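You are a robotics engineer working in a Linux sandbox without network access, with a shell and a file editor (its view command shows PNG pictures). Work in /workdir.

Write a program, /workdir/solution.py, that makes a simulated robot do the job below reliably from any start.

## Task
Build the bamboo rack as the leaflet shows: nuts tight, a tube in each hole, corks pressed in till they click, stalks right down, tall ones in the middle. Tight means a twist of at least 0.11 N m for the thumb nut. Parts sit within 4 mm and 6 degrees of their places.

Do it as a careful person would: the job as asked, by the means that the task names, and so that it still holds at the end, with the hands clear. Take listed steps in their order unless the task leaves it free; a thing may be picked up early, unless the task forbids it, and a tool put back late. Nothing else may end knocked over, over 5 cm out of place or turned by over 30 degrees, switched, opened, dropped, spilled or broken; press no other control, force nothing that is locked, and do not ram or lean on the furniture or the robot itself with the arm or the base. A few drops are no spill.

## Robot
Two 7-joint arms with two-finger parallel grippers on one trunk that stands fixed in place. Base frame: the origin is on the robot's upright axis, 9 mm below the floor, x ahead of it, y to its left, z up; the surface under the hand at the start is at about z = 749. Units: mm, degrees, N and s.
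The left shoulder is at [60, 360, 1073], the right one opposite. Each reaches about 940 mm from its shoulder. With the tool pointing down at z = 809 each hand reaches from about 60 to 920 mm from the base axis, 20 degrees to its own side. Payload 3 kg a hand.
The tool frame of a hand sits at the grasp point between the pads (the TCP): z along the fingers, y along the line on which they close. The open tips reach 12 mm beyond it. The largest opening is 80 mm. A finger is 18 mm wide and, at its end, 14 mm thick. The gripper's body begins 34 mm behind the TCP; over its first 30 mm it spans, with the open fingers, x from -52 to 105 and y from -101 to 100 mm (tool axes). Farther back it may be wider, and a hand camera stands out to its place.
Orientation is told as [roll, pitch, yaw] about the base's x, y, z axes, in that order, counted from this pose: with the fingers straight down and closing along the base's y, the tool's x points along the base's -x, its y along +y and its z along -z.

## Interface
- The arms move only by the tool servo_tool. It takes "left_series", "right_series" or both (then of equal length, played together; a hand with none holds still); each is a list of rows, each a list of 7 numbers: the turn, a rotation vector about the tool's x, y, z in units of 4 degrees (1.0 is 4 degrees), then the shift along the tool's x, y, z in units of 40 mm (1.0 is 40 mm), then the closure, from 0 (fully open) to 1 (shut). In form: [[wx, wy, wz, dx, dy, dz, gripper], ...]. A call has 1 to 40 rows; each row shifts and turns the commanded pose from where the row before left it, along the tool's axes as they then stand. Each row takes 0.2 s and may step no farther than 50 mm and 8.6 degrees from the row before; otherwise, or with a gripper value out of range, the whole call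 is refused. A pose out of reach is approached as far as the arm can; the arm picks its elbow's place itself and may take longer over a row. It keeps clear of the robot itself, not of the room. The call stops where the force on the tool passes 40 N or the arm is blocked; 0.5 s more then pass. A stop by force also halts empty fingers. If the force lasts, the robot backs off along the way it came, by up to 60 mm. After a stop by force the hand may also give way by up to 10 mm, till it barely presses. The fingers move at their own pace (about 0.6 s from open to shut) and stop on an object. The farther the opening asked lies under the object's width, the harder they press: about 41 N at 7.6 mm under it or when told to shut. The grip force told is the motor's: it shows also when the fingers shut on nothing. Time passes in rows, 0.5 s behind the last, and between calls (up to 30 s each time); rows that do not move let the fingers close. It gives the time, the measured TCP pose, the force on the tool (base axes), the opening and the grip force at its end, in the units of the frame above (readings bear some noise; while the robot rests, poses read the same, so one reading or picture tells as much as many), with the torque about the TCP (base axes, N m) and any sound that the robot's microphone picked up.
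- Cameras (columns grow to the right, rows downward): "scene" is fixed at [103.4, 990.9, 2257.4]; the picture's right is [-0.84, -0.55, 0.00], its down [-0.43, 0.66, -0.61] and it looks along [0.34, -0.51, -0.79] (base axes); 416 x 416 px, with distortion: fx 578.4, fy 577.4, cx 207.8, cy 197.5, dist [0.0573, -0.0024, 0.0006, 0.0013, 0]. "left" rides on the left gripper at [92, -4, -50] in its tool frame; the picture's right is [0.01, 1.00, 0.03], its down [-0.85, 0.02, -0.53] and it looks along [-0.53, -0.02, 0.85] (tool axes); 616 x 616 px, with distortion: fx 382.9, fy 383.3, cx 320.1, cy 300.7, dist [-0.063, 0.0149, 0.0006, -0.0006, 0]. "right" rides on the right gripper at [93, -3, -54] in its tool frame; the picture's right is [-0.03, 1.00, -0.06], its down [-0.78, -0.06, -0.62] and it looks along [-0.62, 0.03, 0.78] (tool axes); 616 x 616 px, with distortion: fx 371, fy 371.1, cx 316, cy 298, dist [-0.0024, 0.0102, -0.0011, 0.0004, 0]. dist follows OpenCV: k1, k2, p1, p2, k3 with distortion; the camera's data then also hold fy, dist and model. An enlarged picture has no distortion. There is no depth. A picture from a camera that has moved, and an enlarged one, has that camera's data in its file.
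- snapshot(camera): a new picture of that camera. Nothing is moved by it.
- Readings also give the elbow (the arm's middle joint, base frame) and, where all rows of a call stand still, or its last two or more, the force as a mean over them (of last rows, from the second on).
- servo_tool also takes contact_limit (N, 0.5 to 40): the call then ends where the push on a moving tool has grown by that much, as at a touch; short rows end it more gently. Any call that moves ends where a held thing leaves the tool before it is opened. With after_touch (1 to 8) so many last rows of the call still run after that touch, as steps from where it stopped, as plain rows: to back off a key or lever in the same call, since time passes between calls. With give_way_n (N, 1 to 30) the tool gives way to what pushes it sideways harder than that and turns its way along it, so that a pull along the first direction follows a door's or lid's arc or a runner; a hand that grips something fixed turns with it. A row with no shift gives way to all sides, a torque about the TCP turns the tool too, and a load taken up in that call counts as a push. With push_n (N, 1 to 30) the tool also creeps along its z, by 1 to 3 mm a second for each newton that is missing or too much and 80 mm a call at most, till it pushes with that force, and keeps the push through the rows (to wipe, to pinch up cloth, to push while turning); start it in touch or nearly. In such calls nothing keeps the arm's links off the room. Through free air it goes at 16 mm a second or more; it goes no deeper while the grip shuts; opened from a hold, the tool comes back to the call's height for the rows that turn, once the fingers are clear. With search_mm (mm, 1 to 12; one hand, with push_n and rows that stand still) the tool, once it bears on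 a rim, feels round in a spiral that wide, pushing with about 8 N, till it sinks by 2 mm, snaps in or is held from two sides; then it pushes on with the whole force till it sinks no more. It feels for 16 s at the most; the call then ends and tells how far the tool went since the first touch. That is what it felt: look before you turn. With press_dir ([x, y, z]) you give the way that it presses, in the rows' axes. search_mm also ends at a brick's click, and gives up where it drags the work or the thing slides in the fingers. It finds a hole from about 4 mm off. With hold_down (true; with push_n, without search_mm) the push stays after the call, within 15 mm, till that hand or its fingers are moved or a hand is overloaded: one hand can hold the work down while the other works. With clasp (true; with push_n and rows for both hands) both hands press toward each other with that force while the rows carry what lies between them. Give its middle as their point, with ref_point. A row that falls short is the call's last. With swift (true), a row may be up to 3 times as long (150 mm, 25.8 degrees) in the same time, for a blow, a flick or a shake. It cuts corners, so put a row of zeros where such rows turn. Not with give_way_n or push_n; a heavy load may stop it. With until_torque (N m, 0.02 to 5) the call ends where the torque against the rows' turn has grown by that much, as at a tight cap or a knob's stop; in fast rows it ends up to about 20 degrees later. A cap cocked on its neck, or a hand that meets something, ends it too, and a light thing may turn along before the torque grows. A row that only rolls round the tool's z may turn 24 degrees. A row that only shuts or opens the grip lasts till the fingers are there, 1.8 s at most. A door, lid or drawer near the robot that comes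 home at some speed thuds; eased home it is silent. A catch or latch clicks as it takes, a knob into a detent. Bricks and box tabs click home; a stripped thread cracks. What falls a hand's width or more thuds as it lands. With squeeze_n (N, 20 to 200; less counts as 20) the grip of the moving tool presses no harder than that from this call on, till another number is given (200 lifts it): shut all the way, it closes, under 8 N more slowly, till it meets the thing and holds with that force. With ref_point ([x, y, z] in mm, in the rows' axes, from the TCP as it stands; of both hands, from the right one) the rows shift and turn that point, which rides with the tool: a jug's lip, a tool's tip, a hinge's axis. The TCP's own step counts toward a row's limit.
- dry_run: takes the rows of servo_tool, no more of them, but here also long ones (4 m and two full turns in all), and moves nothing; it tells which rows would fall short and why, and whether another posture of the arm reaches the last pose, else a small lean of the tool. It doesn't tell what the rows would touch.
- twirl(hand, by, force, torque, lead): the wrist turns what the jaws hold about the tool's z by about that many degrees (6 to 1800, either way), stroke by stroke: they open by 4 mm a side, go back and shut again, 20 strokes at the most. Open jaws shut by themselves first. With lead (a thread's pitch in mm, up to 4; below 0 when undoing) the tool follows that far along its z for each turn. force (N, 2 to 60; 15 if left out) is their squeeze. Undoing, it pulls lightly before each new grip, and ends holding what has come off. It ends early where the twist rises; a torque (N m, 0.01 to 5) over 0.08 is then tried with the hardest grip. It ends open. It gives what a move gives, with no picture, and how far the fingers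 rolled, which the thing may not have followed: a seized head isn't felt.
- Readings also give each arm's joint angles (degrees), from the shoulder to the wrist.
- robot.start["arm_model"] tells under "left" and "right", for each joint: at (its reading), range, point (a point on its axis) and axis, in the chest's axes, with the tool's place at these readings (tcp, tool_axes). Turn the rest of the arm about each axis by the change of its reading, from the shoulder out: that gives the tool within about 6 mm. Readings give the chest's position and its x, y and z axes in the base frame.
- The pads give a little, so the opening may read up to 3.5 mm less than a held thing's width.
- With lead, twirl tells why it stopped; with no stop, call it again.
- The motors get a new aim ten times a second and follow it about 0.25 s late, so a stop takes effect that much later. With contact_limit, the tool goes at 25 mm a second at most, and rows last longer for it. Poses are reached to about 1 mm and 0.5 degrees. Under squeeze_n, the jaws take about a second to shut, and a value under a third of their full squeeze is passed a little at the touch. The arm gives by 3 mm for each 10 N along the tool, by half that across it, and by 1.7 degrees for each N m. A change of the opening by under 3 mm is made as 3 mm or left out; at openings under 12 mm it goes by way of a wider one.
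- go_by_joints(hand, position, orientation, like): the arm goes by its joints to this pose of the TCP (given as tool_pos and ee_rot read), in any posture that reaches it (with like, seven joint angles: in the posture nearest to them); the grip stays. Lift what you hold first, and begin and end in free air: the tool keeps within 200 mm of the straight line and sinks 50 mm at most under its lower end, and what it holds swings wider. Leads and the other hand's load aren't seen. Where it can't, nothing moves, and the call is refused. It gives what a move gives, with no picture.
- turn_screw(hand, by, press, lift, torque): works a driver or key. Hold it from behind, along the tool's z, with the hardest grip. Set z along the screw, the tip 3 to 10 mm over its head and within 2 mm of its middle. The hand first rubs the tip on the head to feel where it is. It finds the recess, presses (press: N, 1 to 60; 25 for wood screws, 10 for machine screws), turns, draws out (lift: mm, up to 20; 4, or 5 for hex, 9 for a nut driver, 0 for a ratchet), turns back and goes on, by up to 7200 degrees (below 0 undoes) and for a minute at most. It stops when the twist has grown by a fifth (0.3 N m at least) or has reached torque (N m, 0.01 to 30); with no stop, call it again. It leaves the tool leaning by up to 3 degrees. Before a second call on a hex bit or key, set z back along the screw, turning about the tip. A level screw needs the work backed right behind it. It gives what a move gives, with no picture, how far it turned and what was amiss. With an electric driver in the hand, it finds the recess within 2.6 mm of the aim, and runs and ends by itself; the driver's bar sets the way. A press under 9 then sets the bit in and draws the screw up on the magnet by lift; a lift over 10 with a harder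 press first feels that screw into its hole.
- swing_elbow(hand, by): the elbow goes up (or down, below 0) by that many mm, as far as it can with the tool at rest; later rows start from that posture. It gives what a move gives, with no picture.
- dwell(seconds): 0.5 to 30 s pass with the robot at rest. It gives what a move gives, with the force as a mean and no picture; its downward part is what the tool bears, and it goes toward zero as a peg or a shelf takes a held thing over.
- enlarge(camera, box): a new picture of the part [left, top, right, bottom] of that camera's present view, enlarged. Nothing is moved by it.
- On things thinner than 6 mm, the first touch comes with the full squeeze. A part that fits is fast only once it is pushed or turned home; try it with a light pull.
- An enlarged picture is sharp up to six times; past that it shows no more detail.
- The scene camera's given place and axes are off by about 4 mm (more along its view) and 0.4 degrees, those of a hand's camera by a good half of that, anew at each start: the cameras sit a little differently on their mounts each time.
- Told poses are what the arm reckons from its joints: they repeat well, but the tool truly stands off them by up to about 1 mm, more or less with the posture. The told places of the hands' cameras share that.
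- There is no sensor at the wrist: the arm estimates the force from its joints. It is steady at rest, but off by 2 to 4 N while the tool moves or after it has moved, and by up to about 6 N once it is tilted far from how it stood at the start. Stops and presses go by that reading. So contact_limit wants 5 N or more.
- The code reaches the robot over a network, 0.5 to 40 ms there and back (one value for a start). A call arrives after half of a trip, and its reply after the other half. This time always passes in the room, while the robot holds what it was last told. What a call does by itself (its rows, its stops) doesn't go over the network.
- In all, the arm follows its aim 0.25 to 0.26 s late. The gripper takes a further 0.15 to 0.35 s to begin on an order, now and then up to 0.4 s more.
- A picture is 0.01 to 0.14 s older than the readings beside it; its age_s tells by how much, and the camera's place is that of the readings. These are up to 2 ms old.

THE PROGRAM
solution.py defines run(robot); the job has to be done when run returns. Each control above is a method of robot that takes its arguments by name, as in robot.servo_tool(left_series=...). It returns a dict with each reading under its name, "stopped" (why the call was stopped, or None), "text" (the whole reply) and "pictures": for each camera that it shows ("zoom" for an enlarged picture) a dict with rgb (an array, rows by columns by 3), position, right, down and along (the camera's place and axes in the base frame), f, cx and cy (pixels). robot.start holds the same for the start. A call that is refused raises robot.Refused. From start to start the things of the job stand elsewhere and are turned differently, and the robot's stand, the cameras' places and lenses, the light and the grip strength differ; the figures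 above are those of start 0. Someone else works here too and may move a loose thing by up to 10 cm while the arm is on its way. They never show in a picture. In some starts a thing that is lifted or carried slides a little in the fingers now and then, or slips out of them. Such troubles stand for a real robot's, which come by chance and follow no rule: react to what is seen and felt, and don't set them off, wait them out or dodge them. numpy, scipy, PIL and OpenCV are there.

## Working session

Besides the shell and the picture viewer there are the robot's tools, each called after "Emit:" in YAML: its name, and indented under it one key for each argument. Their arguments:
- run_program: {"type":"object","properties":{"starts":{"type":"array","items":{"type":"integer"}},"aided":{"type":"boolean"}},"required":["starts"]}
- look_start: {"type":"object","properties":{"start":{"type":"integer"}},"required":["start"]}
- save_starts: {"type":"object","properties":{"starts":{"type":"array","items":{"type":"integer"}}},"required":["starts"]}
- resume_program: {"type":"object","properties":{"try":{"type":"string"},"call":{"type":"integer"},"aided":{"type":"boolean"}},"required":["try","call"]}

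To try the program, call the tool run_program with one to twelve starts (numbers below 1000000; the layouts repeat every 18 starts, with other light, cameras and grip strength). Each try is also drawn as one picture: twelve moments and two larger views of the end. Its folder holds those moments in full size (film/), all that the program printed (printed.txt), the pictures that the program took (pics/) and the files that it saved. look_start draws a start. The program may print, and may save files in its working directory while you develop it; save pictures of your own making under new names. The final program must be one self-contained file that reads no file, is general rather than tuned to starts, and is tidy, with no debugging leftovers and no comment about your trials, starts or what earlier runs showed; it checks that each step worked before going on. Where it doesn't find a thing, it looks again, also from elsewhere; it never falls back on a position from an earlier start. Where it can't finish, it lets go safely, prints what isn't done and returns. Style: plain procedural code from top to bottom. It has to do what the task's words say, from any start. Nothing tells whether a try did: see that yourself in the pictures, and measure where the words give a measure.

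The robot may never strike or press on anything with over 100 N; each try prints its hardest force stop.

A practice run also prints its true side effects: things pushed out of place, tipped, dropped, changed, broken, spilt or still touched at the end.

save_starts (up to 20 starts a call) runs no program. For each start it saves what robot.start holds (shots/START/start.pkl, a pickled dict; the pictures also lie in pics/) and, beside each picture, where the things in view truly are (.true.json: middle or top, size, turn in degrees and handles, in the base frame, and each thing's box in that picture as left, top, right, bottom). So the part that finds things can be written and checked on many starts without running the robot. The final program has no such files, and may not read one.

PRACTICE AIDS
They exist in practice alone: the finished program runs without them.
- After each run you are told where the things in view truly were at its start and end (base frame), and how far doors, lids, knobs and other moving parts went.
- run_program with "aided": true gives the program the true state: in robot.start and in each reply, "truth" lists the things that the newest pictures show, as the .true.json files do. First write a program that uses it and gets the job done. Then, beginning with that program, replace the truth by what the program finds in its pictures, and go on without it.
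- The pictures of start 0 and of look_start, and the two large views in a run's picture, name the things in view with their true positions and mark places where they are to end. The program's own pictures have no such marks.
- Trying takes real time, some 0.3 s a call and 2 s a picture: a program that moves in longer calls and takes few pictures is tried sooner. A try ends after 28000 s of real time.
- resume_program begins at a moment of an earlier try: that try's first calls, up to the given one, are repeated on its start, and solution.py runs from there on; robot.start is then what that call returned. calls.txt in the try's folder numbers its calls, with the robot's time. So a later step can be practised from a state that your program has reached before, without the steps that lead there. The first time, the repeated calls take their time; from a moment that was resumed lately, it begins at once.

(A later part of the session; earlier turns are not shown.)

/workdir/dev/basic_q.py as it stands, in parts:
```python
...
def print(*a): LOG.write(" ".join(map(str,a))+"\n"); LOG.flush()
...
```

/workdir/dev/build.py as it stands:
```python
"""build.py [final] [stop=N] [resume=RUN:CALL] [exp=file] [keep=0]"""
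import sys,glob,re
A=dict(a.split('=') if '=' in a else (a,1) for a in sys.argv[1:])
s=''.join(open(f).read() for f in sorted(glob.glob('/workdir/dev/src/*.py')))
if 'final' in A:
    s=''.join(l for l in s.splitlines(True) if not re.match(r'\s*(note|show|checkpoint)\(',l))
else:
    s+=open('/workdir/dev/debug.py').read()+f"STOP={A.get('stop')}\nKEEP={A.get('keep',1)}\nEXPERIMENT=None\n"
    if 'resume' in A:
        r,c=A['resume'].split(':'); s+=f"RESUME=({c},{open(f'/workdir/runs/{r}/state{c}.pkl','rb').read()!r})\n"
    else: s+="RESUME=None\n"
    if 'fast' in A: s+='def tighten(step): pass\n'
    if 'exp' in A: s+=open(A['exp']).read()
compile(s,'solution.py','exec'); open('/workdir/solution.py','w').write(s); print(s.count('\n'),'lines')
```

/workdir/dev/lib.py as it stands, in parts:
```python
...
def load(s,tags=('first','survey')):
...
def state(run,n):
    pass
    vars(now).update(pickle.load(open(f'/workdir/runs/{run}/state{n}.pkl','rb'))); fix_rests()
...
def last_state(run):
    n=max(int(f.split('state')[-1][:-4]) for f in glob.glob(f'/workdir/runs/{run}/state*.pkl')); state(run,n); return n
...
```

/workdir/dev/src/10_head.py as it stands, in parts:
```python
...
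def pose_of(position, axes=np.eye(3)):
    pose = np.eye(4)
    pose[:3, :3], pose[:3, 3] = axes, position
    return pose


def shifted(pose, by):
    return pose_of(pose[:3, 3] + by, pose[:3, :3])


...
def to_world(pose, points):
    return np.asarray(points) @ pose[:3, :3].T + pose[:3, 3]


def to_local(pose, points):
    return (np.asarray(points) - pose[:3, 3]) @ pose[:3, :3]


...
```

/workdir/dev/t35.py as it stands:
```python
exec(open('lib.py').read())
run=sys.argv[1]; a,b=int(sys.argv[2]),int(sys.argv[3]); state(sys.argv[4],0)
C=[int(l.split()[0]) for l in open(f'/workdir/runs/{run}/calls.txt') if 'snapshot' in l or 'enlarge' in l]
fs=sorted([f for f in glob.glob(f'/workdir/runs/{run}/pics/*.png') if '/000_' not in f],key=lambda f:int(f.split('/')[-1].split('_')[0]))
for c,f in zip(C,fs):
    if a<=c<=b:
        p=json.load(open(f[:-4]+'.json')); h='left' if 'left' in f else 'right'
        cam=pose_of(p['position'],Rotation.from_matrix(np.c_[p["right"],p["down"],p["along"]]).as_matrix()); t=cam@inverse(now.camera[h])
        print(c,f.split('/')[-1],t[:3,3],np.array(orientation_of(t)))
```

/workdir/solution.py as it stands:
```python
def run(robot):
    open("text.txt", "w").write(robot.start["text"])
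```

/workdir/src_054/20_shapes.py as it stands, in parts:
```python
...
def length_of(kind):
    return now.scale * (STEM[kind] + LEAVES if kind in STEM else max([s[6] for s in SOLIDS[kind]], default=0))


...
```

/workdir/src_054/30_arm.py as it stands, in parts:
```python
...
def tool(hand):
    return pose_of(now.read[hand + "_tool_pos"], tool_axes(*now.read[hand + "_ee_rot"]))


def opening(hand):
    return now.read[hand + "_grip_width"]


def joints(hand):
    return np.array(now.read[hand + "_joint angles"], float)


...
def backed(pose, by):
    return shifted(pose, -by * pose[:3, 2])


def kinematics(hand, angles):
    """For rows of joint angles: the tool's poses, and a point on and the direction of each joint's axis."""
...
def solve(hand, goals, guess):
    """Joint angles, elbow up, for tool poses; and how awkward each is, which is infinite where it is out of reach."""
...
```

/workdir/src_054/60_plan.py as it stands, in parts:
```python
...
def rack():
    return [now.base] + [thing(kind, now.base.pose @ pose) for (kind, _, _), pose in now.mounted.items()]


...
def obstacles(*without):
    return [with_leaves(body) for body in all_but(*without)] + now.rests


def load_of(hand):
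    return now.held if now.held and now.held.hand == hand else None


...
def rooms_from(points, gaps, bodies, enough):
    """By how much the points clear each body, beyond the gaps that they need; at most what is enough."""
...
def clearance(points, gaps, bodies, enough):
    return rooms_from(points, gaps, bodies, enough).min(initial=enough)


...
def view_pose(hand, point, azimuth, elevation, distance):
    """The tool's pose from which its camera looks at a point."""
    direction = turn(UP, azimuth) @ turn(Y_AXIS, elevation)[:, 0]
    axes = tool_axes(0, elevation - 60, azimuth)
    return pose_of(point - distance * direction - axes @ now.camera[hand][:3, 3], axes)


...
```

```bash
cd /workdir/dev; python3 t35.py 054_start143 93 112 055_start143; cat > _t.py <<'EOF'
exec(open('lib.py').read())
last_state('055_start143')
for t,az,el in (((589.55,-251.58,1009.15),60,32),((636.5,-271.3,1009.2),75,32),((429.9,-87.1,1051.8),0,32)):
    for d in (340,420): print(np.array(t)-view_pose('right',np.zeros(3),az,el,d)[:3,3])
EOF
python3 _t.py; grep -h " e\[" ../runs/051*/log.txt | grep "servo . 4 \[\]" | python3 -c "
import sys,re,numpy as np
E=np.array([[float(x) for x in re.search(r' e\[([^\]]+)',l)[1].split()] for l in sys.stdin]); n=np.linalg.norm(E,axis=1); print(len(n),np.percentile(n,[50,90,99,99.9,100]))"; grep -B12 "fell short" ../runs/048_start112/log.txt | cut -c1-250 | head -60
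```

```text
93 115_left.png [685.05 -87.73 888.92] [ 0.47 45.08 60.37]
96 118_zoom.png [ 589.55 -251.58 1009.15] [ -0.11 -28.11  59.89]
99 121_zoom.png [ 749.07 -336.74 1052.25] [ -0.23 -27.82 104.92]
110 135_left.png [706.28 -56.37 863.79] [ 0.26 44.35 60.22]
111 136_zoom.png [ 749.06 -336.64 1052.35] [ -0.23 -27.82 104.93]
[685.13 -89.03 834.71]
[719.05 -30.27 792.32]
[686.75 -89.55 834.76]
[704.31 -24.01 792.37]
[618.47 -88.6  877.36]
[686.31 -88.6  834.97]
1442 [0.6        1.0198039  1.44202189 8.10552    8.36181798]
1766  1168 #626 ===== [[cork -25 99.4] [cork -75 99.4]]
1773  1168 #626 plan cork right lean 0 [0 0 21.5] pick <[703.8 -183.9 761.3] z[0 0 -1] x-110> 37.2 15.8 put <[669.7 45.5 852.7] z[0 0 -1] x-110> 42.2 9.43 True
      1175 #627 . servo r 18 [] -> [702.5 -183 815.1] e[-1.3 0.9 -1.2] F[-0.8 1.2 0.6] w80.0 
      1177 #628 . servo r 4 [] -> [702.7 -184 816.3] e[-1.1 -0.1 0] F[0.4 2 0.1] w37.1 
1779  1177 #629 sighted cork 0.93 [-0.44 0.66 -0.03 0 0 -0]
1779  1177 #629 pic 62 pick
      1178 #630 . servo r 2 [] -> [702.8 -184.2 796.3] e[-0.5 -0.9 0.1] F[0.2 1.6 -0.6] w37.1 
      1180 #631 . servo r 10 [[contact_limit 8]] -> [703.1 -183.3 761.1] e[-0.2 -0 -0.1] F[-0.9 0.6 -1.7] w37.1 
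      1182 #632 . servo r 2 [[squeeze_n 200]] -> [703.1 -183.3 761.1] e[-0.1 -0 -0.1] F[-0.9 0.5 -1.6] w25.6 
      1183 #633 . servo r 5 [] -> [703.1 -182.9 808.8] e[0 0.4 -0.3] F[0.8 1.2 -1.1] w25.6 
      1188 #634 . servo r 20 [] -> [670.5 45.2 883.9] e[0.8 -0.3 0.1] F[-0.1 1.4 -1.3] w25.6 
      1189 #635 . servo r 4 [] -> [670 48.7 878] e[0.3 3.2 6.4] F[0.5 2.6 9.6] w25.6 
1793  1189 #635 SETBACK the arm fell short
1793  1189 #635 ===== [[cork -25 99.4] [cork -75 99.4]]
      1190 #636 . servo r 1 [] -> [669.9 48.8 877.9] e[0.2 3.4 6.5] F[0.4 2.7 9.4] w25.6 
      1192 #637 . servo r 4 [] -> [669.8 48.8 877.8] e[0.1 3.4 6.4] F[0.2 2.7 9.5] w25.6 
1800  1192 #637 SETBACK the arm fell short
1800  1192 #637 ===== [[cork -25 99.4] [cork -75 99.4]]
      1193 #638 . servo r 1 [] -> [669.8 48.9 877.8] e[0.1 3.5 6.4] F[0.3 2.8 9.4] w25.6 
      1194 #639 . servo r 4 [] -> [669.7 48.9 877.7] e[-0 3.5 6.3] F[0.1 2.9 9.2] w25.6 
1808  1194 #639 SETBACK the arm fell short
1808  1194 #639 ===== [[cork -25 99.4] [cork -75 99.4]]
      1195 #640 . servo r 1 [] -> [669.7 48.9 877.7] e[-0 3.5 6.3] F[0.1 2.9 9.2] w25.6 
      1196 #641 . servo r 4 [] -> [669.6 49 877.7] e[-0.1 3.6 6.3] F[0.2 3 9.1] w25.6 
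1815  1196 #641 SETBACK the arm fell short
```

```bash
cd /workdir; python3 - <<'EOF'
import cv2,numpy as np,glob
P='runs/054_start143/pics/'
ims=[cv2.resize(cv2.imread(P+f)[::-1,::-1],(500,500),interpolation=cv2.INTER_AREA) for f in ('115_left.png','118_zoom.png','121_zoom.png','648_zoom.png','659_right.png','673_right.png')]
cv2.imwrite('view/m.png',np.vstack([np.hstack(ims[:3]),np.hstack(ims[3:])]))
EOF
```

```text
(no output)
```

View /workdir/view/m.png

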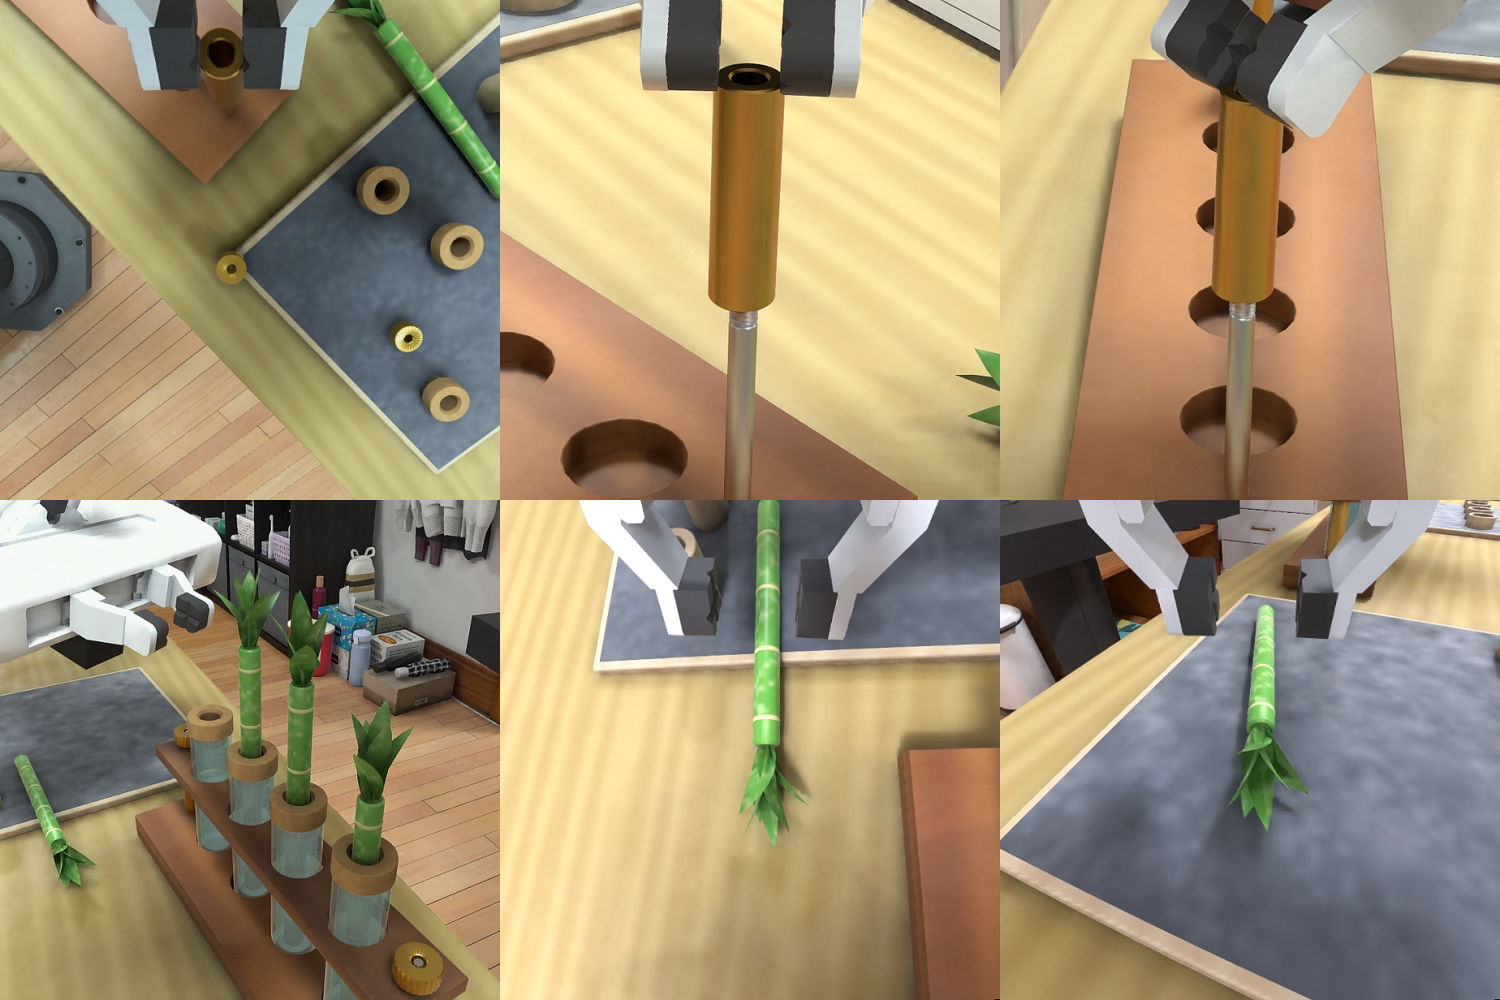

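Emit:
resume_program:
  try: "054_start143"
  call: 601

```text
start 143: the program ran to its end; ended at 1209 s after 0 calls; force stops 0; side effects: none; picture: runs/060_start143/film.png
truly, at the start (base frame, mm): rack base middle [759.0, 17.0, 790.0], turned 16.0 degrees; brass sleeve middle [795.0, 460.0, 777.0], turned -60.0 degrees; brass sleeve middle [769.0, 202.0, 769.0], turned -158.0 degrees; tube rail middle [662.0, 331.0, 766.0], turned -107.0 degrees; glass tube middle [726.0, 463.0, 801.0], turned -30.0 degrees; glass tube middle [840.0, 346.0, 793.0], turned 36.0 degrees; glass tube middle [726.0, 268.0, 801.0], turned -172.0 degrees; glass tube middle [820.0, 203.0, 793.0], turned 2.0 degrees; short bamboo stalk middle [798.0, -136.0, 759.0], turned -167.0 degrees; tall bamboo stalk middle [833.0, -217.0, 858.0], turned 35.0 degrees; tall bamboo stalk middle [885.0, -366.0, 761.0], turned -96.0 degrees; short bamboo stalk middle [863.0, -308.0, 842.0], turned -23.0 degrees; thumb nut middle [635.0, -174.0, 758.0], turned 78.0 degrees; thumb nut middle [715.0, -281.0, 758.0], turned 33.0 degrees; cork middle [743.0, -177.0, 762.0], turned 81.0 degrees; cork middle [771.0, -236.0, 762.0], turned -174.0 degrees
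truly, at the end (base frame, mm): rack base middle [624.0, 14.0, 790.0], turned 91.0 degrees; brass sleeve middle [626.0, -102.0, 790.0], turned 27.0 degrees; tube rail middle [662.0, 331.0, 766.0], turned -107.0 degrees; glass tube middle [726.0, 463.0, 801.0], turned -30.0 degrees; glass tube middle [601.0, 13.0, 779.0], turned 67.0 degrees; glass tube middle [726.0, 268.0, 801.0], turned -172.0 degrees; glass tube middle [719.0, 34.0, 758.0], turned -70.0 degrees; short bamboo stalk middle [798.0, -143.0, 759.0], turned 179.0 degrees; tall bamboo stalk middle [896.0, -258.0, 759.0], turned 79.0 degrees; tall bamboo stalk middle [619.0, 98.0, 788.0], turned -172.0 degrees; short bamboo stalk middle [862.0, -431.0, 755.0], turned -56.0 degrees; thumb nut middle [623.0, 129.0, 830.0], turned 98.0 degrees; thumb nut middle [715.0, -281.0, 758.0], turned 33.0 degrees; cork middle [639.0, 57.0, 780.0], turned -158.0 degrees; cork middle [554.0, 33.0, 779.0], turned -113.0 degrees; cork middle [550.0, 78.0, 757.0], turned -92.0 degrees
```

```bash
cd /workdir; grep -v "^chest" runs/060_start143/text.txt
```

```text
time_s: 1209.5
left_tool_pos: [710.2, 169.1, 1069.5]
left_ee_rot: [0.1, -28.2, -104.8]
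left_contact_force: [0.2, -1.2, -0.1]
left_wrist_torque: [0.06, -0.07, 0.0]
left_grip_width: 80.0
left_finger_force: 0.0
left_joint angles: [12.8, 24.8, -4.6, 86.4, 31.2, 74.5, -106.3]
left_elbow: [263.9, 320.9, 1324.9]
right_tool_pos: [795.1, -126.7, 827.3]
right_ee_rot: [0.0, 14.2, 102.6]
right_contact_force: [0.7, -1.1, 0.9]
right_wrist_torque: [-0.05, 0.1, -0.26]
right_grip_width: 25.7
right_finger_force: 0.0
right_joint angles: [27.9, 61.5, -12.6, 59.5, -3.4, 61.8, -79.3]
right_elbow: [348.1, -228.0, 1153.1]
right joints allow a turn about the tool's z of: [210.0, -140.0]
```

```bash
cd /workdir; cp final_054.py solution.py; python3 - <<'EOF'
for s,a,b in ((143,530,556),(143,596,612),(142,545,565),(142,588,604)):
    L=[l.split() for l in open(f'/workdir/runs/054_start{s}/calls.txt')]
    print(s,' '.join(f"{L[i][0]}:{L[i][3][:2]}{float(L[i][1])-float(L[i-1][1]):.1f}" for i in range(a,b)))
EOF
sed -n 596,603p runs/060_start143/calls.txt; wc -l runs/060_start143/calls.txt; ls runs/054_start143/pics | sed -n '/^5[89]/p;/^6[45]/p' | tr '\n' ' '
```

```text
143 531:en0.0 532:se10.2 533:se1.7 534:sn0.0 535:se1.0 536:se2.5 537:se2.0 538:se1.5 539:se4.5 540:se1.3 541:se8.5 542:se8.5 543:se8.5 544:se1.5 545:sn0.0 546:se3.8 547:se1.3 548:en0.0 549:en0.1 550:se1.7 551:se6.3 552:se1.7 553:se1.3 554:sn0.0 555:en0.1 556:se12.8
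143 597:se1.3 598:sn0.1 599:en0.0 600:se15.8 601:se1.5 602:se12.9 603:se1.3 604:se9.3 605:se1.3 606:se5.1 607:se0.8 608:se19.8 609:se1.4 610:sn0.1 611:se1.0 612:se2.5
142 546:se13.7 547:se2.0 548:sn0.0 549:se1.0 550:se2.6 551:se2.7 552:se1.5 553:se9.0 554:se4.7 555:se2.0 556:se2.8 557:se1.3 558:se1.4 559:se3.6 560:se1.4 561:sn0.0 562:se1.0 563:se2.6 564:se1.8 565:se1.5
142 589:sn0.0 590:se1.1 591:se2.5 592:se2.2 593:se1.5 594:se4.1 595:se2.1 596:se8.7 597:se3.3 598:se1.3 599:sn0.1 600:se3.6 601:se1.3 602:en0.0 603:se2.2 604:se1.4
596 1190.7 s servo_tool
597 1192.1 s servo_tool
598 1192.1 s snapshot
599 1192.1 s enlarge
600 1208.0 s servo_tool
601 1209.5 s servo_tool
601 runs/060_start143/calls.txt
580_right.json 580_right.png 592_right.json 592_right.png 595_zoom.json 595_zoom.png 596_zoom.json 596_zoom.png 641_zoom.json 641_zoom.png 647_right.json 647_right.png 648_zoom.json 648_zoom.png 659_right.json 659_right.png 
```

```bash
cd /workdir/dev; python3 build.py keep=0
```

```text
2353 lines
```

Emit:
run_program:
  starts: [143,142]
  aided: true

```text
start 143: the program ran to its end; ended at 1404 s after 593 calls; force stops 0; side effects: none; picture: runs/061_start143/film.png
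truly, at the start (base frame, mm): rack base middle [759.0, 17.0, 790.0], turned 16.0 degrees; brass sleeve middle [795.0, 460.0, 777.0], turned -60.0 degrees; brass sleeve middle [769.0, 202.0, 769.0], turned -158.0 degrees; tube rail middle [662.0, 331.0, 766.0], turned -107.0 degrees; glass tube middle [726.0, 463.0, 801.0], turned -30.0 degrees; glass tube middle [840.0, 346.0, 793.0], turned 36.0 degrees; glass tube middle [726.0, 268.0, 801.0], turned -172.0 degrees; glass tube middle [820.0, 203.0, 793.0], turned 2.0 degrees; short bamboo stalk middle [798.0, -136.0, 759.0], turned -167.0 degrees; tall bamboo stalk middle [833.0, -217.0, 858.0], turned 35.0 degrees; tall bamboo stalk middle [885.0, -366.0, 761.0], turned -96.0 degrees; short bamboo stalk middle [863.0, -308.0, 842.0], turned -23.0 degrees; thumb nut middle [635.0, -174.0, 758.0], turned 78.0 degrees; thumb nut middle [715.0, -281.0, 758.0], turned 33.0 degrees; cork middle [743.0, -177.0, 762.0], turned 81.0 degrees; cork middle [771.0, -236.0, 762.0], turned -174.0 degrees
truly, at the end (base frame, mm): rack base middle [654.0, 16.0, 790.0], turned 104.0 degrees; brass sleeve middle [682.0, -96.0, 790.0], turned 34.0 degrees; tube rail middle [655.0, 15.0, 819.0], turned 104.0 degrees; glass tube middle [650.0, 40.0, 805.0], turned -74.0 degrees; glass tube middle [673.0, -59.0, 805.0], turned 2.0 degrees; glass tube middle [636.0, 89.0, 805.0], turned 168.0 degrees; glass tube middle [660.0, -11.0, 805.0], turned -15.0 degrees; short bamboo stalk middle [673.0, -60.0, 850.0], turned -162.0 degrees; tall bamboo stalk middle [650.0, 39.0, 867.0], turned 75.0 degrees; tall bamboo stalk middle [660.0, -10.0, 867.0], turned -163.0 degrees; short bamboo stalk middle [636.0, 90.0, 850.0], turned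 -108.0 degrees; thumb nut middle [627.0, 127.0, 830.0], turned 78.0 degrees; thumb nut middle [682.0, -96.0, 830.0], turned 5.0 degrees; cork middle [650.0, 40.0, 856.0], turned 128.0 degrees; cork middle [660.0, -11.0, 856.0], turned -125.0 degrees; cork middle [636.0, 89.0, 856.0], turned -62.0 degrees
Trying again: the arm fell short
Trying again: the arm fell short
Trying again: the arm fell short
Trying again: the arm fell short
The rack is built.

start 142: the program ran to its end; ended at 1571 s after 661 calls; force stops 0; side effects: none; picture: runs/061_start142/film.png
truly, at the start (base frame, mm): rack base middle [684.0, 112.0, 787.0], turned 27.0 degrees; brass sleeve middle [784.0, 271.0, 766.0], turned -80.0 degrees; brass sleeve middle [718.0, 560.0, 773.0], turned 54.0 degrees; tube rail middle [683.0, 436.0, 763.0], turned -79.0 degrees; glass tube middle [811.0, 522.0, 798.0], turned -90.0 degrees; glass tube middle [884.0, 388.0, 776.0], turned 130.0 degrees; glass tube middle [775.0, 424.0, 798.0], turned 24.0 degrees; glass tube middle [853.0, 302.0, 790.0], turned 122.0 degrees; short bamboo stalk middle [766.0, -66.0, 756.0], turned 165.0 degrees; tall bamboo stalk middle [786.0, -164.0, 854.0], turned -63.0 degrees; tall bamboo stalk middle [797.0, -328.0, 754.0], turned 114.0 degrees; short bamboo stalk middle [782.0, -246.0, 838.0], turned 113.0 degrees; thumb nut middle [604.0, -128.0, 755.0], turned 37.0 degrees; thumb nut middle [568.0, -208.0, 748.0], turned -86.0 degrees; cork middle [641.0, -82.0, 759.0], turned -111.0 degrees; cork middle [742.0, -225.0, 759.0], turned 36.0 degrees
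truly, at the end (base frame, mm): rack base middle [623.0, 86.0, 787.0], turned 115.0 degrees; brass sleeve middle [672.0, -17.0, 787.0], turned -98.0 degrees; tube rail middle [623.0, 86.0, 816.0], turned -65.0 degrees; glass tube middle [612.0, 108.0, 802.0], turned -130.0 degrees; glass tube middle [655.0, 17.0, 802.0], turned -87.0 degrees; glass tube middle [590.0, 155.0, 802.0], turned 0.0 degrees; glass tube middle [633.0, 62.0, 802.0], turned 90.0 degrees; short bamboo stalk middle [655.0, 16.0, 846.0], turned 135.0 degrees; tall bamboo stalk middle [612.0, 109.0, 863.0], turned -33.0 degrees; tall bamboo stalk middle [634.0, 62.0, 863.0], turned 152.0 degrees; short bamboo stalk middle [590.0, 155.0, 846.0], turned 22.0 degrees; thumb nut middle [574.0, 189.0, 826.0], turned 15.0 degrees; thumb nut middle [672.0, -17.0, 826.0], turned -163.0 degrees; cork middle [590.0, 155.0, 852.0], turned -177.0 degrees; cork middle [655.0, 17.0, 852.0], turned 92.0 degrees; cork middle [612.0, 108.0, 852.0], turned -87.0 degrees
Trying again: the tube slid in the fingers
Trying again: the cork would not go in
The rack is built.
```

```bash
cd /workdir; cp final_054.py solution.py; grep -B7 -A1 "fell short" runs/061_start143/log.txt | cut -c1-420
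```

```text
1696  1262 #545 in place [tall stalk 25 16.4] 0.69 [1.01 -0.74 -1.48 0.19 -0.31 -0]
1696  1262 #545 pic 60 check
1696  1262 #545 ===== [[short stalk 75 16.4]]
1704  1262 #545 plan short stalk right lean -75 [-6.24 0 87.7] pick <[797.7 -137.8 766.2] z[0.05 -0.24 -0.97] x-77> 25.3 9.74 put <[719.1 -263.9 768.2] z[-0.1 0.18 -0.98] x120> 25.3 16.3 False
      1276 #546 . servo r 26 [] -> [794.6 -124.8 943.8] e[-0.2 -0.1 -0.7] F[-0.6 -2.1 1.2] w25.7 
      1277 #547 . servo r 6 [] -> [797.9 -123 829.5] e[3.1 1.7 10] F[-1.3 -1.5 1.2] w25.7 the right forearm leant on something, up to 29 N
1715  1277 #547 short <[794.8 -124.7 819.5] z[0.05 -0.24 -0.97] x-77> [3.13 1.72 10 0.7 -0.64 -0.19] [29.8 62.4 -16 58.5 0.8 61.7 -80.6] [21.7 61.8 -1.76 58.7 -14.1 62.3 -74.9]
1715  1277 #547 SETBACK the arm fell short
1715  1277 #547 ===== [[short stalk 75 16.4]]
1725  1277 #547 plan short stalk right lean -75 [-6.24 0 87.7] pick <[797.7 -137.8 766.2] z[0.05 -0.24 -0.97] x-77> 25.3 9.79 put <[719.1 -263.9 768.2] z[-0.1 0.18 -0.98] x120> 25.3 17 False
      1288 #548 . servo r 1 [] -> [799.5 -122.6 831.5] e[4.7 2.1 12] F[-2.3 -1.4 2] w25.7 the right forearm leant on something, up to 44 N | hardest press of base, trunk or arm so far: 43 N | stopped in row 1 (right hand): the arm was blocked (forearm on something outside); the commanded pose is now the measured one
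      1290 #549 . servo r 4 [] -> [797.7 -122.5 829.6] e[2.9 2.2 10.1] F[-0.2 -1.6 0] w25.7 the right forearm leant on something, up to 32 N | hardest press of base, trunk or arm so far: 43 N
1750  1290 #549 short <[794.8 -124.7 819.5] z[0.05 -0.24 -0.97] x-77> [2.93 2.22 10.1 0.27 -0.53 -0.14] [29.8 62.6 -15.9 58 0.3 62.1 -80.4] [21.7 61.8 -1.76 58.7 -14.1 62.3 -74.9]
1750  1290 #549 SETBACK the arm fell short
1750  1290 #549 ===== [[short stalk 75 16.4]]
1758  1290 #549 plan short stalk right lean -75 [-6.24 0 87.7] pick <[797.7 -137.8 766.2] z[0.05 -0.24 -0.97] x-77> 25.3 11.4 put <[719.1 -283.9 768.2] z[-0.1 0.18 -0.98] x120> 25.3 16.7 False
      1298 #550 . servo r 1 [] -> [798.8 -122 829.6] e[4 2.7 10.1] F[-0.6 -0.7 0.8] w25.7 the right forearm leant on something, up to 46 N | hardest press of base, trunk or arm so far: 45 N | stopped in row 1 (right hand): the arm was blocked (forearm on something outside); the commanded pose is now the measured one
      1299 #551 . servo r 4 [] -> [797.6 -122.8 829] e[2.8 1.9 9.5] F[0.5 -1.6 0.4] w25.7 the right forearm leant on something, up to 28 N | hardest press of base, trunk or arm so far: 45 N
1778  1299 #551 short <[794.8 -124.7 819.5] z[0.05 -0.24 -0.97] x-77> [2.83 1.92 9.51 0.43 -0.79 -0.17] [29.7 62.3 -15.7 58.7 0 61.5 -80.3] [21.7 61.8 -1.76 58.7 -14.1 62.3 -74.9]
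1778  1299 #551 SETBACK the arm fell short
1778  1299 #551 ===== [[short stalk 75 16.4]]
1786  1299 #551 plan short stalk right lean -75 [-6.24 0 87.7] pick <[797.7 -137.8 766.2] z[0.05 -0.24 -0.97] x-77> 25.3 9.75 put <[719.1 -283.9 768.2] z[-0.1 0.18 -0.98] x120> 25.3 18.5 False
      1308 #552 . servo r 1 [] -> [798.3 -123.2 827.9] e[3.5 1.5 8.4] F[0.1 -1.5 0.8] w25.7 the right forearm leant on something, up to 46 N | hardest press of base, trunk or arm so far: 46 N | stopped in row 1 (right hand): the arm was blocked (forearm on something outside); the commanded pose is now the measured one
      1310 #553 . servo r 4 [] -> [797 -122.7 827.5] e[2.2 2 8] F[0.3 -1 1.1] w25.7 the right forearm leant on something, up to 26 N | hardest press of base, trunk or arm so far: 46 N
1806  1310 #553 short <[794.8 -124.7 819.5] z[0.05 -0.24 -0.97] x-77> [2.23 2.02 8.01 0.25 -0.44 0.03] [29.5 62.7 -15.3 58 -0.3 62.1 -80.3] [21.7 61.8 -1.76 58.7 -14.1 62.3 -74.9]
1806  1310 #553 SETBACK the arm fell short
1806  1310 #553 ===== [[short stalk 75 16.4]]
```

```bash
cd /workdir; grep -c "leant\|hardest press" runs/*/log.txt | grep -v ":0"; grep -oh "the [a-z]* [a-z ]* leant on [a-z ]*\|blocked ([^)]*)" runs/*/log.txt | sort | uniq -c; grep -h " \. " runs/04[89]*/log.txt runs/051*/log.txt runs/061*/log.txt | sed 's/.* w[0-9.]* //' | tr '|' '\n' | sed 's/[-0-9.]\+/N/g; s/^ *//; s/ *$//' | cut -c1-150 | sort | uniq -c | sort -rn | head -40; grep -n -A16 "^def gripper" dev/src/20_shapes.py
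```

```text
runs/047_start108/log.txt:1
runs/061_start143/log.txt:40
      3 blocked (forearm on something outside)
      9 the right forearm leant on something
  18710 
    155 strokes: N
    155 fingers rolled: N
    125 heard: snap
     58 stopped: the twist at the wrist rose to the torque asked for
     39 stopped in row N (right hand): CONTACT
     39 hardest press of base, trunk or arm so far: N N
     38 stopped in row N (left hand): CONTACT
     16 right hand out of reach, approached as far as the arm can: row N (row N: the arm is stretched; short by N mm and N degrees)
     12 heard: thud
      8 the right forearm leant on something, up to N N
      5 stopped in row N (left hand): the held thing left the tool; the commanded pose is now the measured one
      3 stopped in row N (right hand): the held thing left the tool; the commanded pose is now the measured one
      3 stopped in row N (right hand): the arm was blocked (forearm on something outside); the commanded pose is now the measured one
      2 left hand out of reach, approached as far as the arm can: row N (row N: the arm would meet the other arm; short by N mm and N degrees)
      2 heard: thud, thud
      1 stopped: the jaws are shut, and hold nothing
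      1 stopped in row N (right hand): the force on the tool passed its limit at N N (the readings are from after the stop); the commanded pose is now the mea
      1 right hand out of reach, approached as far as the arm can: row N (row N: joint N, N, N at its end (N is at the shoulder); short by N mm and N degrees)
      1 right hand out of reach, approached as far as the arm can: row N (row N: joint N, N at its end (N is at the shoulder); short by N mm and N degrees)
      1 right hand out of reach, approached as far as the arm can: row N (row N: joint N at its end (N is at the shoulder); short by N mm and N degrees)
      1 left hand out of reach, approached as far as the arm can: row N (row N: the arm is stretched; short by N mm and N degrees)
36:def gripper(pose, opening):
37-    """A hand as solids: pads, finger shanks, body, side box, camera, bracket and wrist."""
38-    fingers = [(False, 0, side * (opening / 2 + y), half_x, half_y, low, high)
39-               for y, half_x, half_y, low, high in ((6.7, 8.8, 6.7, -5.6, 12.0), (11, 9.5, 8, -14, -5.6),
40-                                                    (16.5, 10.5, 8.5, -34, -14)) for side in (-1, 1)]
41-    body = [(False, 0, 0, 21, 103, -130, -34), (False, -40, 0, 13, 17, -86, -43), (False, 93, 0, 24, 22, -90, -42),
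42-            (False, 52, 0, 30, 17, -104, -68), (True, 0, 0, 46, 46, -305, -95), (False, 0, 62, 30, 30, -162, -120)]
43-    return make_body("hand", pose, fingers + body)
44-
45-
46-def surface(solids, spacing):
47-    points = []
48-    for is_round, x, y, half_x, half_y, low, high in solids:
49-        half = np.array([half_x, half_y, (high - low) / 2])
50-        cube = grid(*[np.linspace(-1, 1, int(2 * size / spacing) + 2) for size in half])
51-        cube = cube[abs(cube).max(1) == 1]
52-        if is_round:
```

```bash
cd /workdir/dev; cat > _t.py <<'EOF'
exec(open('lib.py').read())
state('061_start143',547)
print(now.arms['right'])
for q in ([29.8,62.4,-16,58.5,0.8,61.7,-80.6],[29.5,62.7,-15.3,58,-0.3,62.1,-80.3],[21.7,61.8,-1.76,58.7,-14.1,62.3,-74.9]):
    t,P,A=[x[0] for x in kinematics('right',np.array([q]))]
    print('tool',t[:3,3]); print(np.c_[P,A])
    F=pose_of(P[4],np.c_[np.cross(A[5],A[4]),A[5],A[4]])
    print('elbow',to_local(F,P[3]),'tool',to_local(F,t[:3,3]))
    for b in rack():
        if b.kind in STEM:
            top=to_world(b.pose,UP*length_of(b.kind)); print(b.kind,top,to_local(F,top),to_local(F,top+UP*42))
EOF
python3 _t.py; cat src/20_shapes.py | sed -n 1,75p
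```

```text
{'at': [11.09, -11.73, 6.85, 135.92, 1.69, 55.74, 16.84], 'range': [[-164.0, 164.0], [-99.0, 99.0], [-164.0, 164.0], [6.0, 174.0], [-164.0, 164.0], [-33.0, 179.0], [-209.0, 119.0]], 'point': [[60.0, -360.0, 0.0], [60.0, -360.0, 0.0], [-3.1, -372.4, 309.4], [73.8, -347.3, 326.1], [421.3, -239.5, 178.1], [421.3, -239.5, 178.1], [505.5, -214.0, 71.1]], 'axis': [[0.0, 0.0, 1.0], [-0.1923, 0.9813, 0.0], [-0.1995, -0.0391, 0.9791], [-0.3055, 0.9519, -0.0242], [0.7911, 0.2395, -0.5629], [-0.2898, 0.9571, 0.0001], [0.0, 0.0001, -1.0]], 'slides': [False, False, False, False, False, False, False], 'tcp': [505.5, -214.0, -28.9], 'tool_axes': [[-1.0, -0.0001, 0.0], [-0.0001, 1.0, 0.0001], [0.0, 0.0001, -1.0]]}
tool [ 798.21 -122.95  828.9 ]
[[  60.13 -360.11 1073.      0.      0.      1.  ]
 [  60.13 -360.11 1073.     -0.5     0.87    0.  ]
 [ 303.17 -221.04 1219.46    0.77    0.44    0.46]
 [ 346.43 -222.52 1149.11   -0.37    0.9    -0.24]
 [ 703.69 -108.31 1032.48    0.85    0.21   -0.48]
 [ 703.69 -108.31 1032.48   -0.36    0.9    -0.23]
 [ 792.09 -100.35  926.12    0.06   -0.23   -0.97]]
elbow [  82.49   -1.17 -384.02] tool [140.56  -0.01 175.6 ]
short stalk [636.64  89.48 939.63] [ 30.66 224.43  30.52] [ -4.77 214.66  10.19]
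tall stalk [650.07  40.38 973.86] [ 14.86 167.27  14.8 ] [-20.56 157.5   -5.53]
tall stalk [660.82  -9.46 973.86] [ 29.25 118.39  13.23] [ -6.18 108.62  -7.1 ]
tool [ 797.67 -122.13  827.16]
[[  60.13 -360.11 1073.      0.      0.      1.  ]
 [  60.13 -360.11 1073.     -0.49    0.87    0.  ]
 [ 304.56 -221.94 1217.99    0.77    0.44    0.46]
 [ 347.12 -222.92 1147.21   -0.37    0.9    -0.23]
 [ 703.85 -106.66 1031.      0.85    0.22   -0.48]
 [ 703.85 -106.66 1031.     -0.37    0.9    -0.24]
 [ 791.72  -98.74  924.2     0.06   -0.23   -0.97]]
elbow [  82.5     0.41 -384.02] tool [141.78  -0.01 174.61]
short stalk [636.64  89.48 939.63] [ 27.61 222.77  30.74] [ -7.75 212.73  10.43]
tall stalk [650.07  40.38 973.86] [ 12.43 165.55  14.67] [-22.93 155.51  -5.64]
tall stalk [660.82  -9.46 973.86] [ 27.37 116.84  12.74] [ -7.99 106.81  -7.58]
tool [ 794.78 -124.79  819.65]
[[  60.13 -360.11 1073.      0.      0.      1.  ]
 [  60.13 -360.11 1073.     -0.37    0.93    0.  ]
 [ 318.9  -257.24 1222.39    0.82    0.33    0.47]
 [ 356.12 -245.18 1149.64   -0.36    0.93   -0.03]
 [ 705.68 -115.59 1025.97    0.81    0.29   -0.51]
 [ 705.68 -115.59 1025.97   -0.46    0.86   -0.24]
 [ 789.43 -100.92  916.61    0.05   -0.24   -0.97]]
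elbow [  80.03   20.08 -384.02] tool [142.39  -0.01 174.12]
short stalk [636.64  89.48 939.63] [  9.82 227.74  48.1 ] [-24.99 217.82  26.8 ]
tall stalk [650.07  40.38 973.86] [ -2.63 171.43  27.19] [-37.45 161.51   5.89]
tall stalk [660.82  -9.46 973.86] [ 14.57 123.8   21.27] [-20.24 113.88  -0.03]
# ---------------------------------------------------------------- shapes

def make_body(kind, pose, solids, circles=(), score=0.0):
    """A rigid body. Its ball, given by the height of its middle and its radius, holds all its solids."""
    middle = (min([s[5] for s in solids], default=0) + max([s[6] for s in solids], default=0)) / 2
    radius = max([hypot(abs(x) + half_x, abs(y) + half_y, max(middle - low, high - middle))
                  for _, x, y, half_x, half_y, low, high in solids], default=0)
    return Record(kind=kind, pose=pose, solids=solids, circles=circles, score=score, ball=(middle, radius))


def thing(kind, pose, score=0.0):
    solids = [(s[0], *(now.scale * np.array(s[1:]))) for s in SOLIDS[kind]]
    return make_body(kind, pose, solids, now.scale * np.array(CIRCLES.get(kind, [])), score)


def with_leaves(body):
    if body.kind not in STEM:
        return body
    stem = body.solids[0][6]
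    return make_body(body.kind, body.pose, body.solids + [(True, 0, 0, 9, 9, stem, stem + 14),
                                                          (True, 0, 0, 16, 16, stem + 14, length_of(body.kind))])


def placed(body, pose):
    return Record(**{**vars(body), "pose": pose})


def length_of(kind):
    return now.scale * (STEM[kind] + LEAVES if kind in STEM else max([s[6] for s in SOLIDS[kind]], default=0))


def middle_of(body):
    return to_world(body.pose, UP * length_of(body.kind) / 2)


def gripper(pose, opening):
    """A hand as solids: pads, finger shanks, body, side box, camera, bracket and wrist."""
    fingers = [(False, 0, side * (opening / 2 + y), half_x, half_y, low, high)
               for y, half_x, half_y, low, high in ((6.7, 8.8, 6.7, -5.6, 12.0), (11, 9.5, 8, -14, -5.6),
                                                    (16.5, 10.5, 8.5, -34, -14)) for side in (-1, 1)]
    body = [(False, 0, 0, 21, 103, -130, -34), (False, -40, 0, 13, 17, -86, -43), (False, 93, 0, 24, 22, -90, -42),
            (False, 52, 0, 30, 17, -104, -68), (True, 0, 0, 46, 46, -305, -95), (False, 0, 62, 30, 30, -162, -120)]
    return make_body("hand", pose, fingers + body)


def surface(solids, spacing):
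    points = []
    for is_round, x, y, half_x, half_y, low, high in solids:
        half = np.array([half_x, half_y, (high - low) / 2])
        cube = grid(*[np.linspace(-1, 1, int(2 * size / spacing) + 2) for size in half])
        cube = cube[abs(cube).max(1) == 1]
        if is_round:
            cube[:, :2] = unit(cube[:, :2]) * abs(cube[:, :2]).max(1, keepdims=True)
        points.append(cube * half + [x, y, (low + high) / 2])
    return np.vstack(points)


def distance_to(body, points):
    """How far points lie outside a body (below zero: inside it)."""
    local = to_local(body.pose, points)
    nearest = np.full(len(local), np.inf)
    for is_round, x, y, half_x, half_y, low, high in body.solids:
        dx, dy = abs(local[:, 0] - x), abs(local[:, 1] - y)
        dx, dy = (np.hypot(dx, dy) - half_x, -np.inf) if is_round else (dx - half_x, dy - half_y)
        dz = np.maximum(low - local[:, 2], local[:, 2] - high)
        outside = np.sqrt(np.maximum(dx, 0) ** 2 + np.maximum(dy, 0) ** 2 + np.maximum(dz, 0) ** 2)
        nearest = np.minimum(nearest, outside + np.minimum(np.maximum(np.maximum(dx, dy), dz), 0))
    return nearest


def hidden(points, eye, bodies):
    """Which points cannot be seen from the eye because one of the bodies is in the way."""
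    blocked = np.zeros(len(points), bool)
    sight = unit(points - eye)
    for body in bodies:
```

```bash
cd /workdir; grep -B4 -A3 "leant" runs/047_start108/log.txt | cut -c1-260; grep -B2 -A2 "would meet the other arm" runs/04[89]*/log.txt runs/051*/log.txt runs/061*/log.txt | cut -c1-300; cd dev; cat > t36.py <<'EOF'
"""How near did the real forearm (with its side housing) come to things, at the recorded joint readings?"""
exec(open('lib.py').read())
BALLS=np.array([(0,0,55),(56,0,56),(75,0,56),(95,-50,33),(90,-80,33),(85,-110,33),(80,-140,33),(50,-180,50),(0,-220,60)],float)
out=[]
for f in sorted(glob.glob('/workdir/runs/049*/d*.pkl')+glob.glob('/workdir/runs/051*/d*.pkl')):
    tag=glob.glob(f[:-4]+'_*.jpg'); tag=tag[0].split('_')[-1][:-4] if tag else ''
    if tag not in('pick','align','check'): continue
    vars(now).update(pickle.load(open(f,'rb'))['state'])
    for hand in HANDS:
        q=joints(hand); t=tool(hand)
        if tag=='pick' and opening(hand)<70 and t[2,3]<now.table+260: q=solve(hand,backed(t,-55)[None],q)[0][0]
        if tag=='align' and load_of(hand):
            d={'sleeve':80,'tube':78,'rail':32,'nut':18,'cork':20}.get(now.held.kind,115); q=solve(hand,shifted(t,-UP*d)[None],q)[0][0]
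        _,P,A=[x[0] for x in kinematics(hand,q[None])]
        pts=P[4]+BALLS[:,:1]*A[5]+BALLS[:,1:2]*A[4]; B=obstacles()
        r=rooms_from(pts,BALLS[:,2],B,100); k=r.argmin()
        new=np.vstack([np.linspace(P[4]+a*A[5],P[3],6) for a in (0,65)])
        out.append((round(r[k]),B[k].kind,round((pts[:,2]-BALLS[:,2]).min()-now.table),round(clearance(new,np.full(12,80),B,100)),round(new[:,2].min()-80-now.table),f[14:],tag,hand,now.held and now.held.kind))
print(len(out))
for o in sorted(out)[:25]: print(o)
print('table'); 
for o in sorted(out,key=lambda o:o[2])[:6]: print(o)
print('new model rejects',sum(o[3]<0 or o[4]<0 for o in out))
EOF
python3 t36.py
```

```text
      1272 #665 . servo l 2 [] -> [380.7 519.5 1150.2] e[-0.1 0.3 0] F[2.5 1.6 -0.9] w25.0 
      1275 #666 . go_by l 0 [[position [380 520 1150]] [orientation [0 0 0]] [like [-26.6 -36.7 -0 141.5 0.01 75.1 -26.6]]] -> [379.8 519.8 1150.2] e[-1 0.6 0] F[0.5 1.1 -0.2] w25.0 
      1276 #667 . servo l 4 [] -> [380.5 520.5 1149.7] e[0.5 0.5 -0.3] F[1.1 -0.8 -0.3] w25.0 
      1280 #668 . servo r 14 [] -> [812.4 -95.9 848.4] e[-0.3 1 1.4] F[1.3 0.4 -0.1] w79.8 
      1281 #669 . servo r 4 [] -> [812.5 -97.2 822.2] e[-0.2 -0.3 0.2] F[-0.5 -0.1 1.6] w60.3 the right forearm leant on something, up to 5 N
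1830  1281 #670 sighted short stalk 0.78 [-0.31 -0.29 0.12 -0 0 0]
1830  1281 #670 pic 67 pick
      1282 #671 . servo r 2 [] -> [816.6 -99.5 803] e[0 -0.4 0.4] F[-0.8 0.4 1.2] w40.3 
runs/049_start118/log.txt- 859   577 #228 watch left 0 3.77 <[763.7 168.8 997.6] z[-0.12 -0.46 -0.88] x74>
runs/049_start118/log.txt- 860   577 #229 watch left 136 5.79 <[403.2 -67.6 1004.2] z[0.41 -0.23 -0.88] x149>
runs/049_start118/log.txt:       580 #230 . servo l 15 [] -> [542.8 -20.1 1004.9] e[139.6 47.5 0.7] F[-0.4 1.7 -1.5] w80.0 left hand out of reach, approached as far as the arm can: row 11 (row 11: the arm would meet the other arm; short by 9.0 mm and 1.0 degrees)
runs/049_start118/log.txt- 863   580 #230 drifted 147.4 [50 8.9 -11 123.2 -13.4 31.5 5.6] [49.7 -2.34 0.38 140.8 -32.1 17.6 48.8]
runs/049_start118/log.txt:       580 #231 . servo l 4 [] -> [543 -20.3 1004.8] e[0.2 -0.2 -114.8] F[-0.8 1.4 -1.2] w80.0 left hand out of reach, approached as far as the arm can: row 1 (row 1: the arm would meet the other arm; short by 38.0 mm and 0.0 degrees)
runs/049_start118/log.txt-       582 #232 . go_by l 0 [[position [403.2 -67.6 1119.6]] [orientation [-0 -28 -30]] [like [51.7 -12.9 0.91 134.4 -18.6 33.7 35.9]]] -> [402.7 -67.6 1119.4] e[-140.3 -47.3 114.6] F[-1 2 -1.3] w80.0 
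runs/049_start118/log.txt-       584 #233 . servo l 6 [] -> [403.6 -67 1004.5] e[0.4 0.6 0.3] F[-1.9 1.9 -0.5] w80.0 
2950
(-68, 'base', -48, 37, 116, '051_start130/d011.pkl', 'align', 'left', 'sleeve')
(-63, 'tube', 8, 88, 138, '049_start127/d006.pkl', 'pick', 'left', None)
(-62, 'leaflet', 75, 100, 128, '051_start134/d053.pkl', 'check', 'left', None)
(-62, 'leaflet', 75, 100, 128, '051_start134/d055.pkl', 'align', 'left', 'tall stalk')
(-62, 'leaflet', 75, 100, 128, '051_start134/d056.pkl', 'check', 'left', None)
(-62, 'rail', 9, 100, 185, '051_start130/d024.pkl', 'pick', 'left', None)
(-62, 'sleeve', -13, 100, 170, '049_start119/d003.pkl', 'pick', 'left', None)
(-61, 'sleeve', -12, 100, 171, '051_start137/d003.pkl', 'pick', 'left', None)
(-61, 'sleeve', -7, 100, 177, '051_start141/d003.pkl', 'pick', 'left', None)
(-61, 'sleeve', -6, 100, 176, '051_start141/d006.pkl', 'pick', 'left', None)
(-61, 'sleeve', -5, 100, 177, '049_start123/d003.pkl', 'pick', 'left', None)
(-60, 'sleeve', -14, 100, 168, '049_start118/d003.pkl', 'pick', 'left', None)
(-60, 'sleeve', -4, 100, 178, '049_start123/d006.pkl', 'pick', 'left', None)
(-59, 'sleeve', -15, 100, 170, '049_start126/d003.pkl', 'pick', 'left', None)
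(-59, 'sleeve', -2, 100, 180, '051_start132/d003.pkl', 'pick', 'left', None)
(-59, 'tube', -45, 47, 54, '049_start128/d038.pkl', 'pick', 'left', None)
(-59, 'tube', 42, 75, 152, '051_start132/d039.pkl', 'pick', 'left', None)
(-58, 'rail', -31, 100, 152, '051_start133/d010.pkl', 'pick', 'left', None)
(-57, 'base', 8, 100, 162, '051_start137/d007.pkl', 'align', 'left', 'sleeve')
(-57, 'cork', -38, 89, 89, '049_start123/d048.pkl', 'pick', 'left', None)
(-57, 'sleeve', -18, 100, 168, '051_start130/d003.pkl', 'pick', 'left', None)
(-57, 'sleeve', -9, 100, 177, '051_start134/d006.pkl', 'pick', 'left', None)
(-57, 'tube', 50, 100, 191, '051_start139/d047.pkl', 'pick', 'left', None)
(-56, 'base', 7, 100, 162, '049_start119/d007.pkl', 'align', 'left', 'sleeve')
(-56, 'cork', -39, 88, 88, '051_start141/d050.pkl', 'pick', 'left', None)
table
(23, 'mat', -128, 73, 59, '051_start141/d011.pkl', 'align', 'left', 'sleeve')
(15, 'mat', -116, 83, 68, '051_start141/d012.pkl', 'align', 'left', 'sleeve')
(11, 'mat', -102, 90, 80, '051_start141/d013.pkl', 'check', 'left', None)
(100, 'leaflet', -91, 100, 99, '051_start130/d041.pkl', 'check', 'left', None)
(54, 'base', -90, 100, 96, '051_start130/d040.pkl', 'align', 'left', 'tube')
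(-43, 'mat', -77, 97, 105, '051_start130/d010.pkl', 'pick', 'left', None)
new model rejects 6
```

```bash
cd /workdir/dev; cat > _t.py <<'EOF'
exec(open('lib.py').read())
ims=[]
for s in (0,1,2,5):
    S=pickle.load(open(f'/workdir/shots/{s}/start.pkl','rb')); now.arms=S['arm_model']; now.read=S; now.chest=pose_of(S["chest position"], np.transpose(S["chest axes"]))
    p=S['pictures']['scene']; k=700/p['rgb'].shape[0]; im=cv2.resize(p['rgb'],None,fx=k,fy=k,interpolation=cv2.INTER_CUBIC); R=np.c_[p['right'],p['down'],p['along']]
    for h in HANDS:
        _,P,A=[x[0] for x in kinematics(h,joints(h)[None])]
        if s==0: print(h,now.arms[h]['range'],A)
        for a,c in ((0,(0,0,255)),(75,(255,0,0))):
            q=(P[4]+a*A[5]-p['position'])@R; u=(q[:2]/q[2]*p['f']+[p['cx'],p['cy']])*k
            cv2.circle(im,tuple(u.astype(int).tolist()),int(55/q[2]*p['f']*k),c,1)
    ims.append(im[:700,:700])
cv2.imwrite('/workdir/view/m.png',np.vstack([np.hstack(ims[:2]),np.hstack(ims[2:])])[...,::-1])
EOF
python3 _t.py
```

```text
left [[-164.0, 164.0], [-99.0, 99.0], [-164.0, 164.0], [6.0, 174.0], [-164.0, 164.0], [-33.0, 179.0], [-209.0, 119.0]] [[ 0.    0.   -1.  ]
 [ 0.09  1.    0.  ]
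 [-0.08  0.01 -1.  ]
 [ 0.05  1.    0.  ]
 [-0.78  0.04  0.62]
 [ 0.05  1.   -0.  ]
 [-0.    0.    1.  ]]
right [[-164.0, 164.0], [-99.0, 99.0], [-164.0, 164.0], [6.0, 174.0], [-164.0, 164.0], [-33.0, 179.0], [-209.0, 119.0]] [[ 0.    0.    1.  ]
 [-0.22  0.98  0.  ]
 [ 0.1   0.02  1.  ]
 [-0.31  0.95  0.01]
 [ 0.82  0.27 -0.51]
 [-0.31  0.95  0.  ]
 [-0.   -0.   -1.  ]]
```

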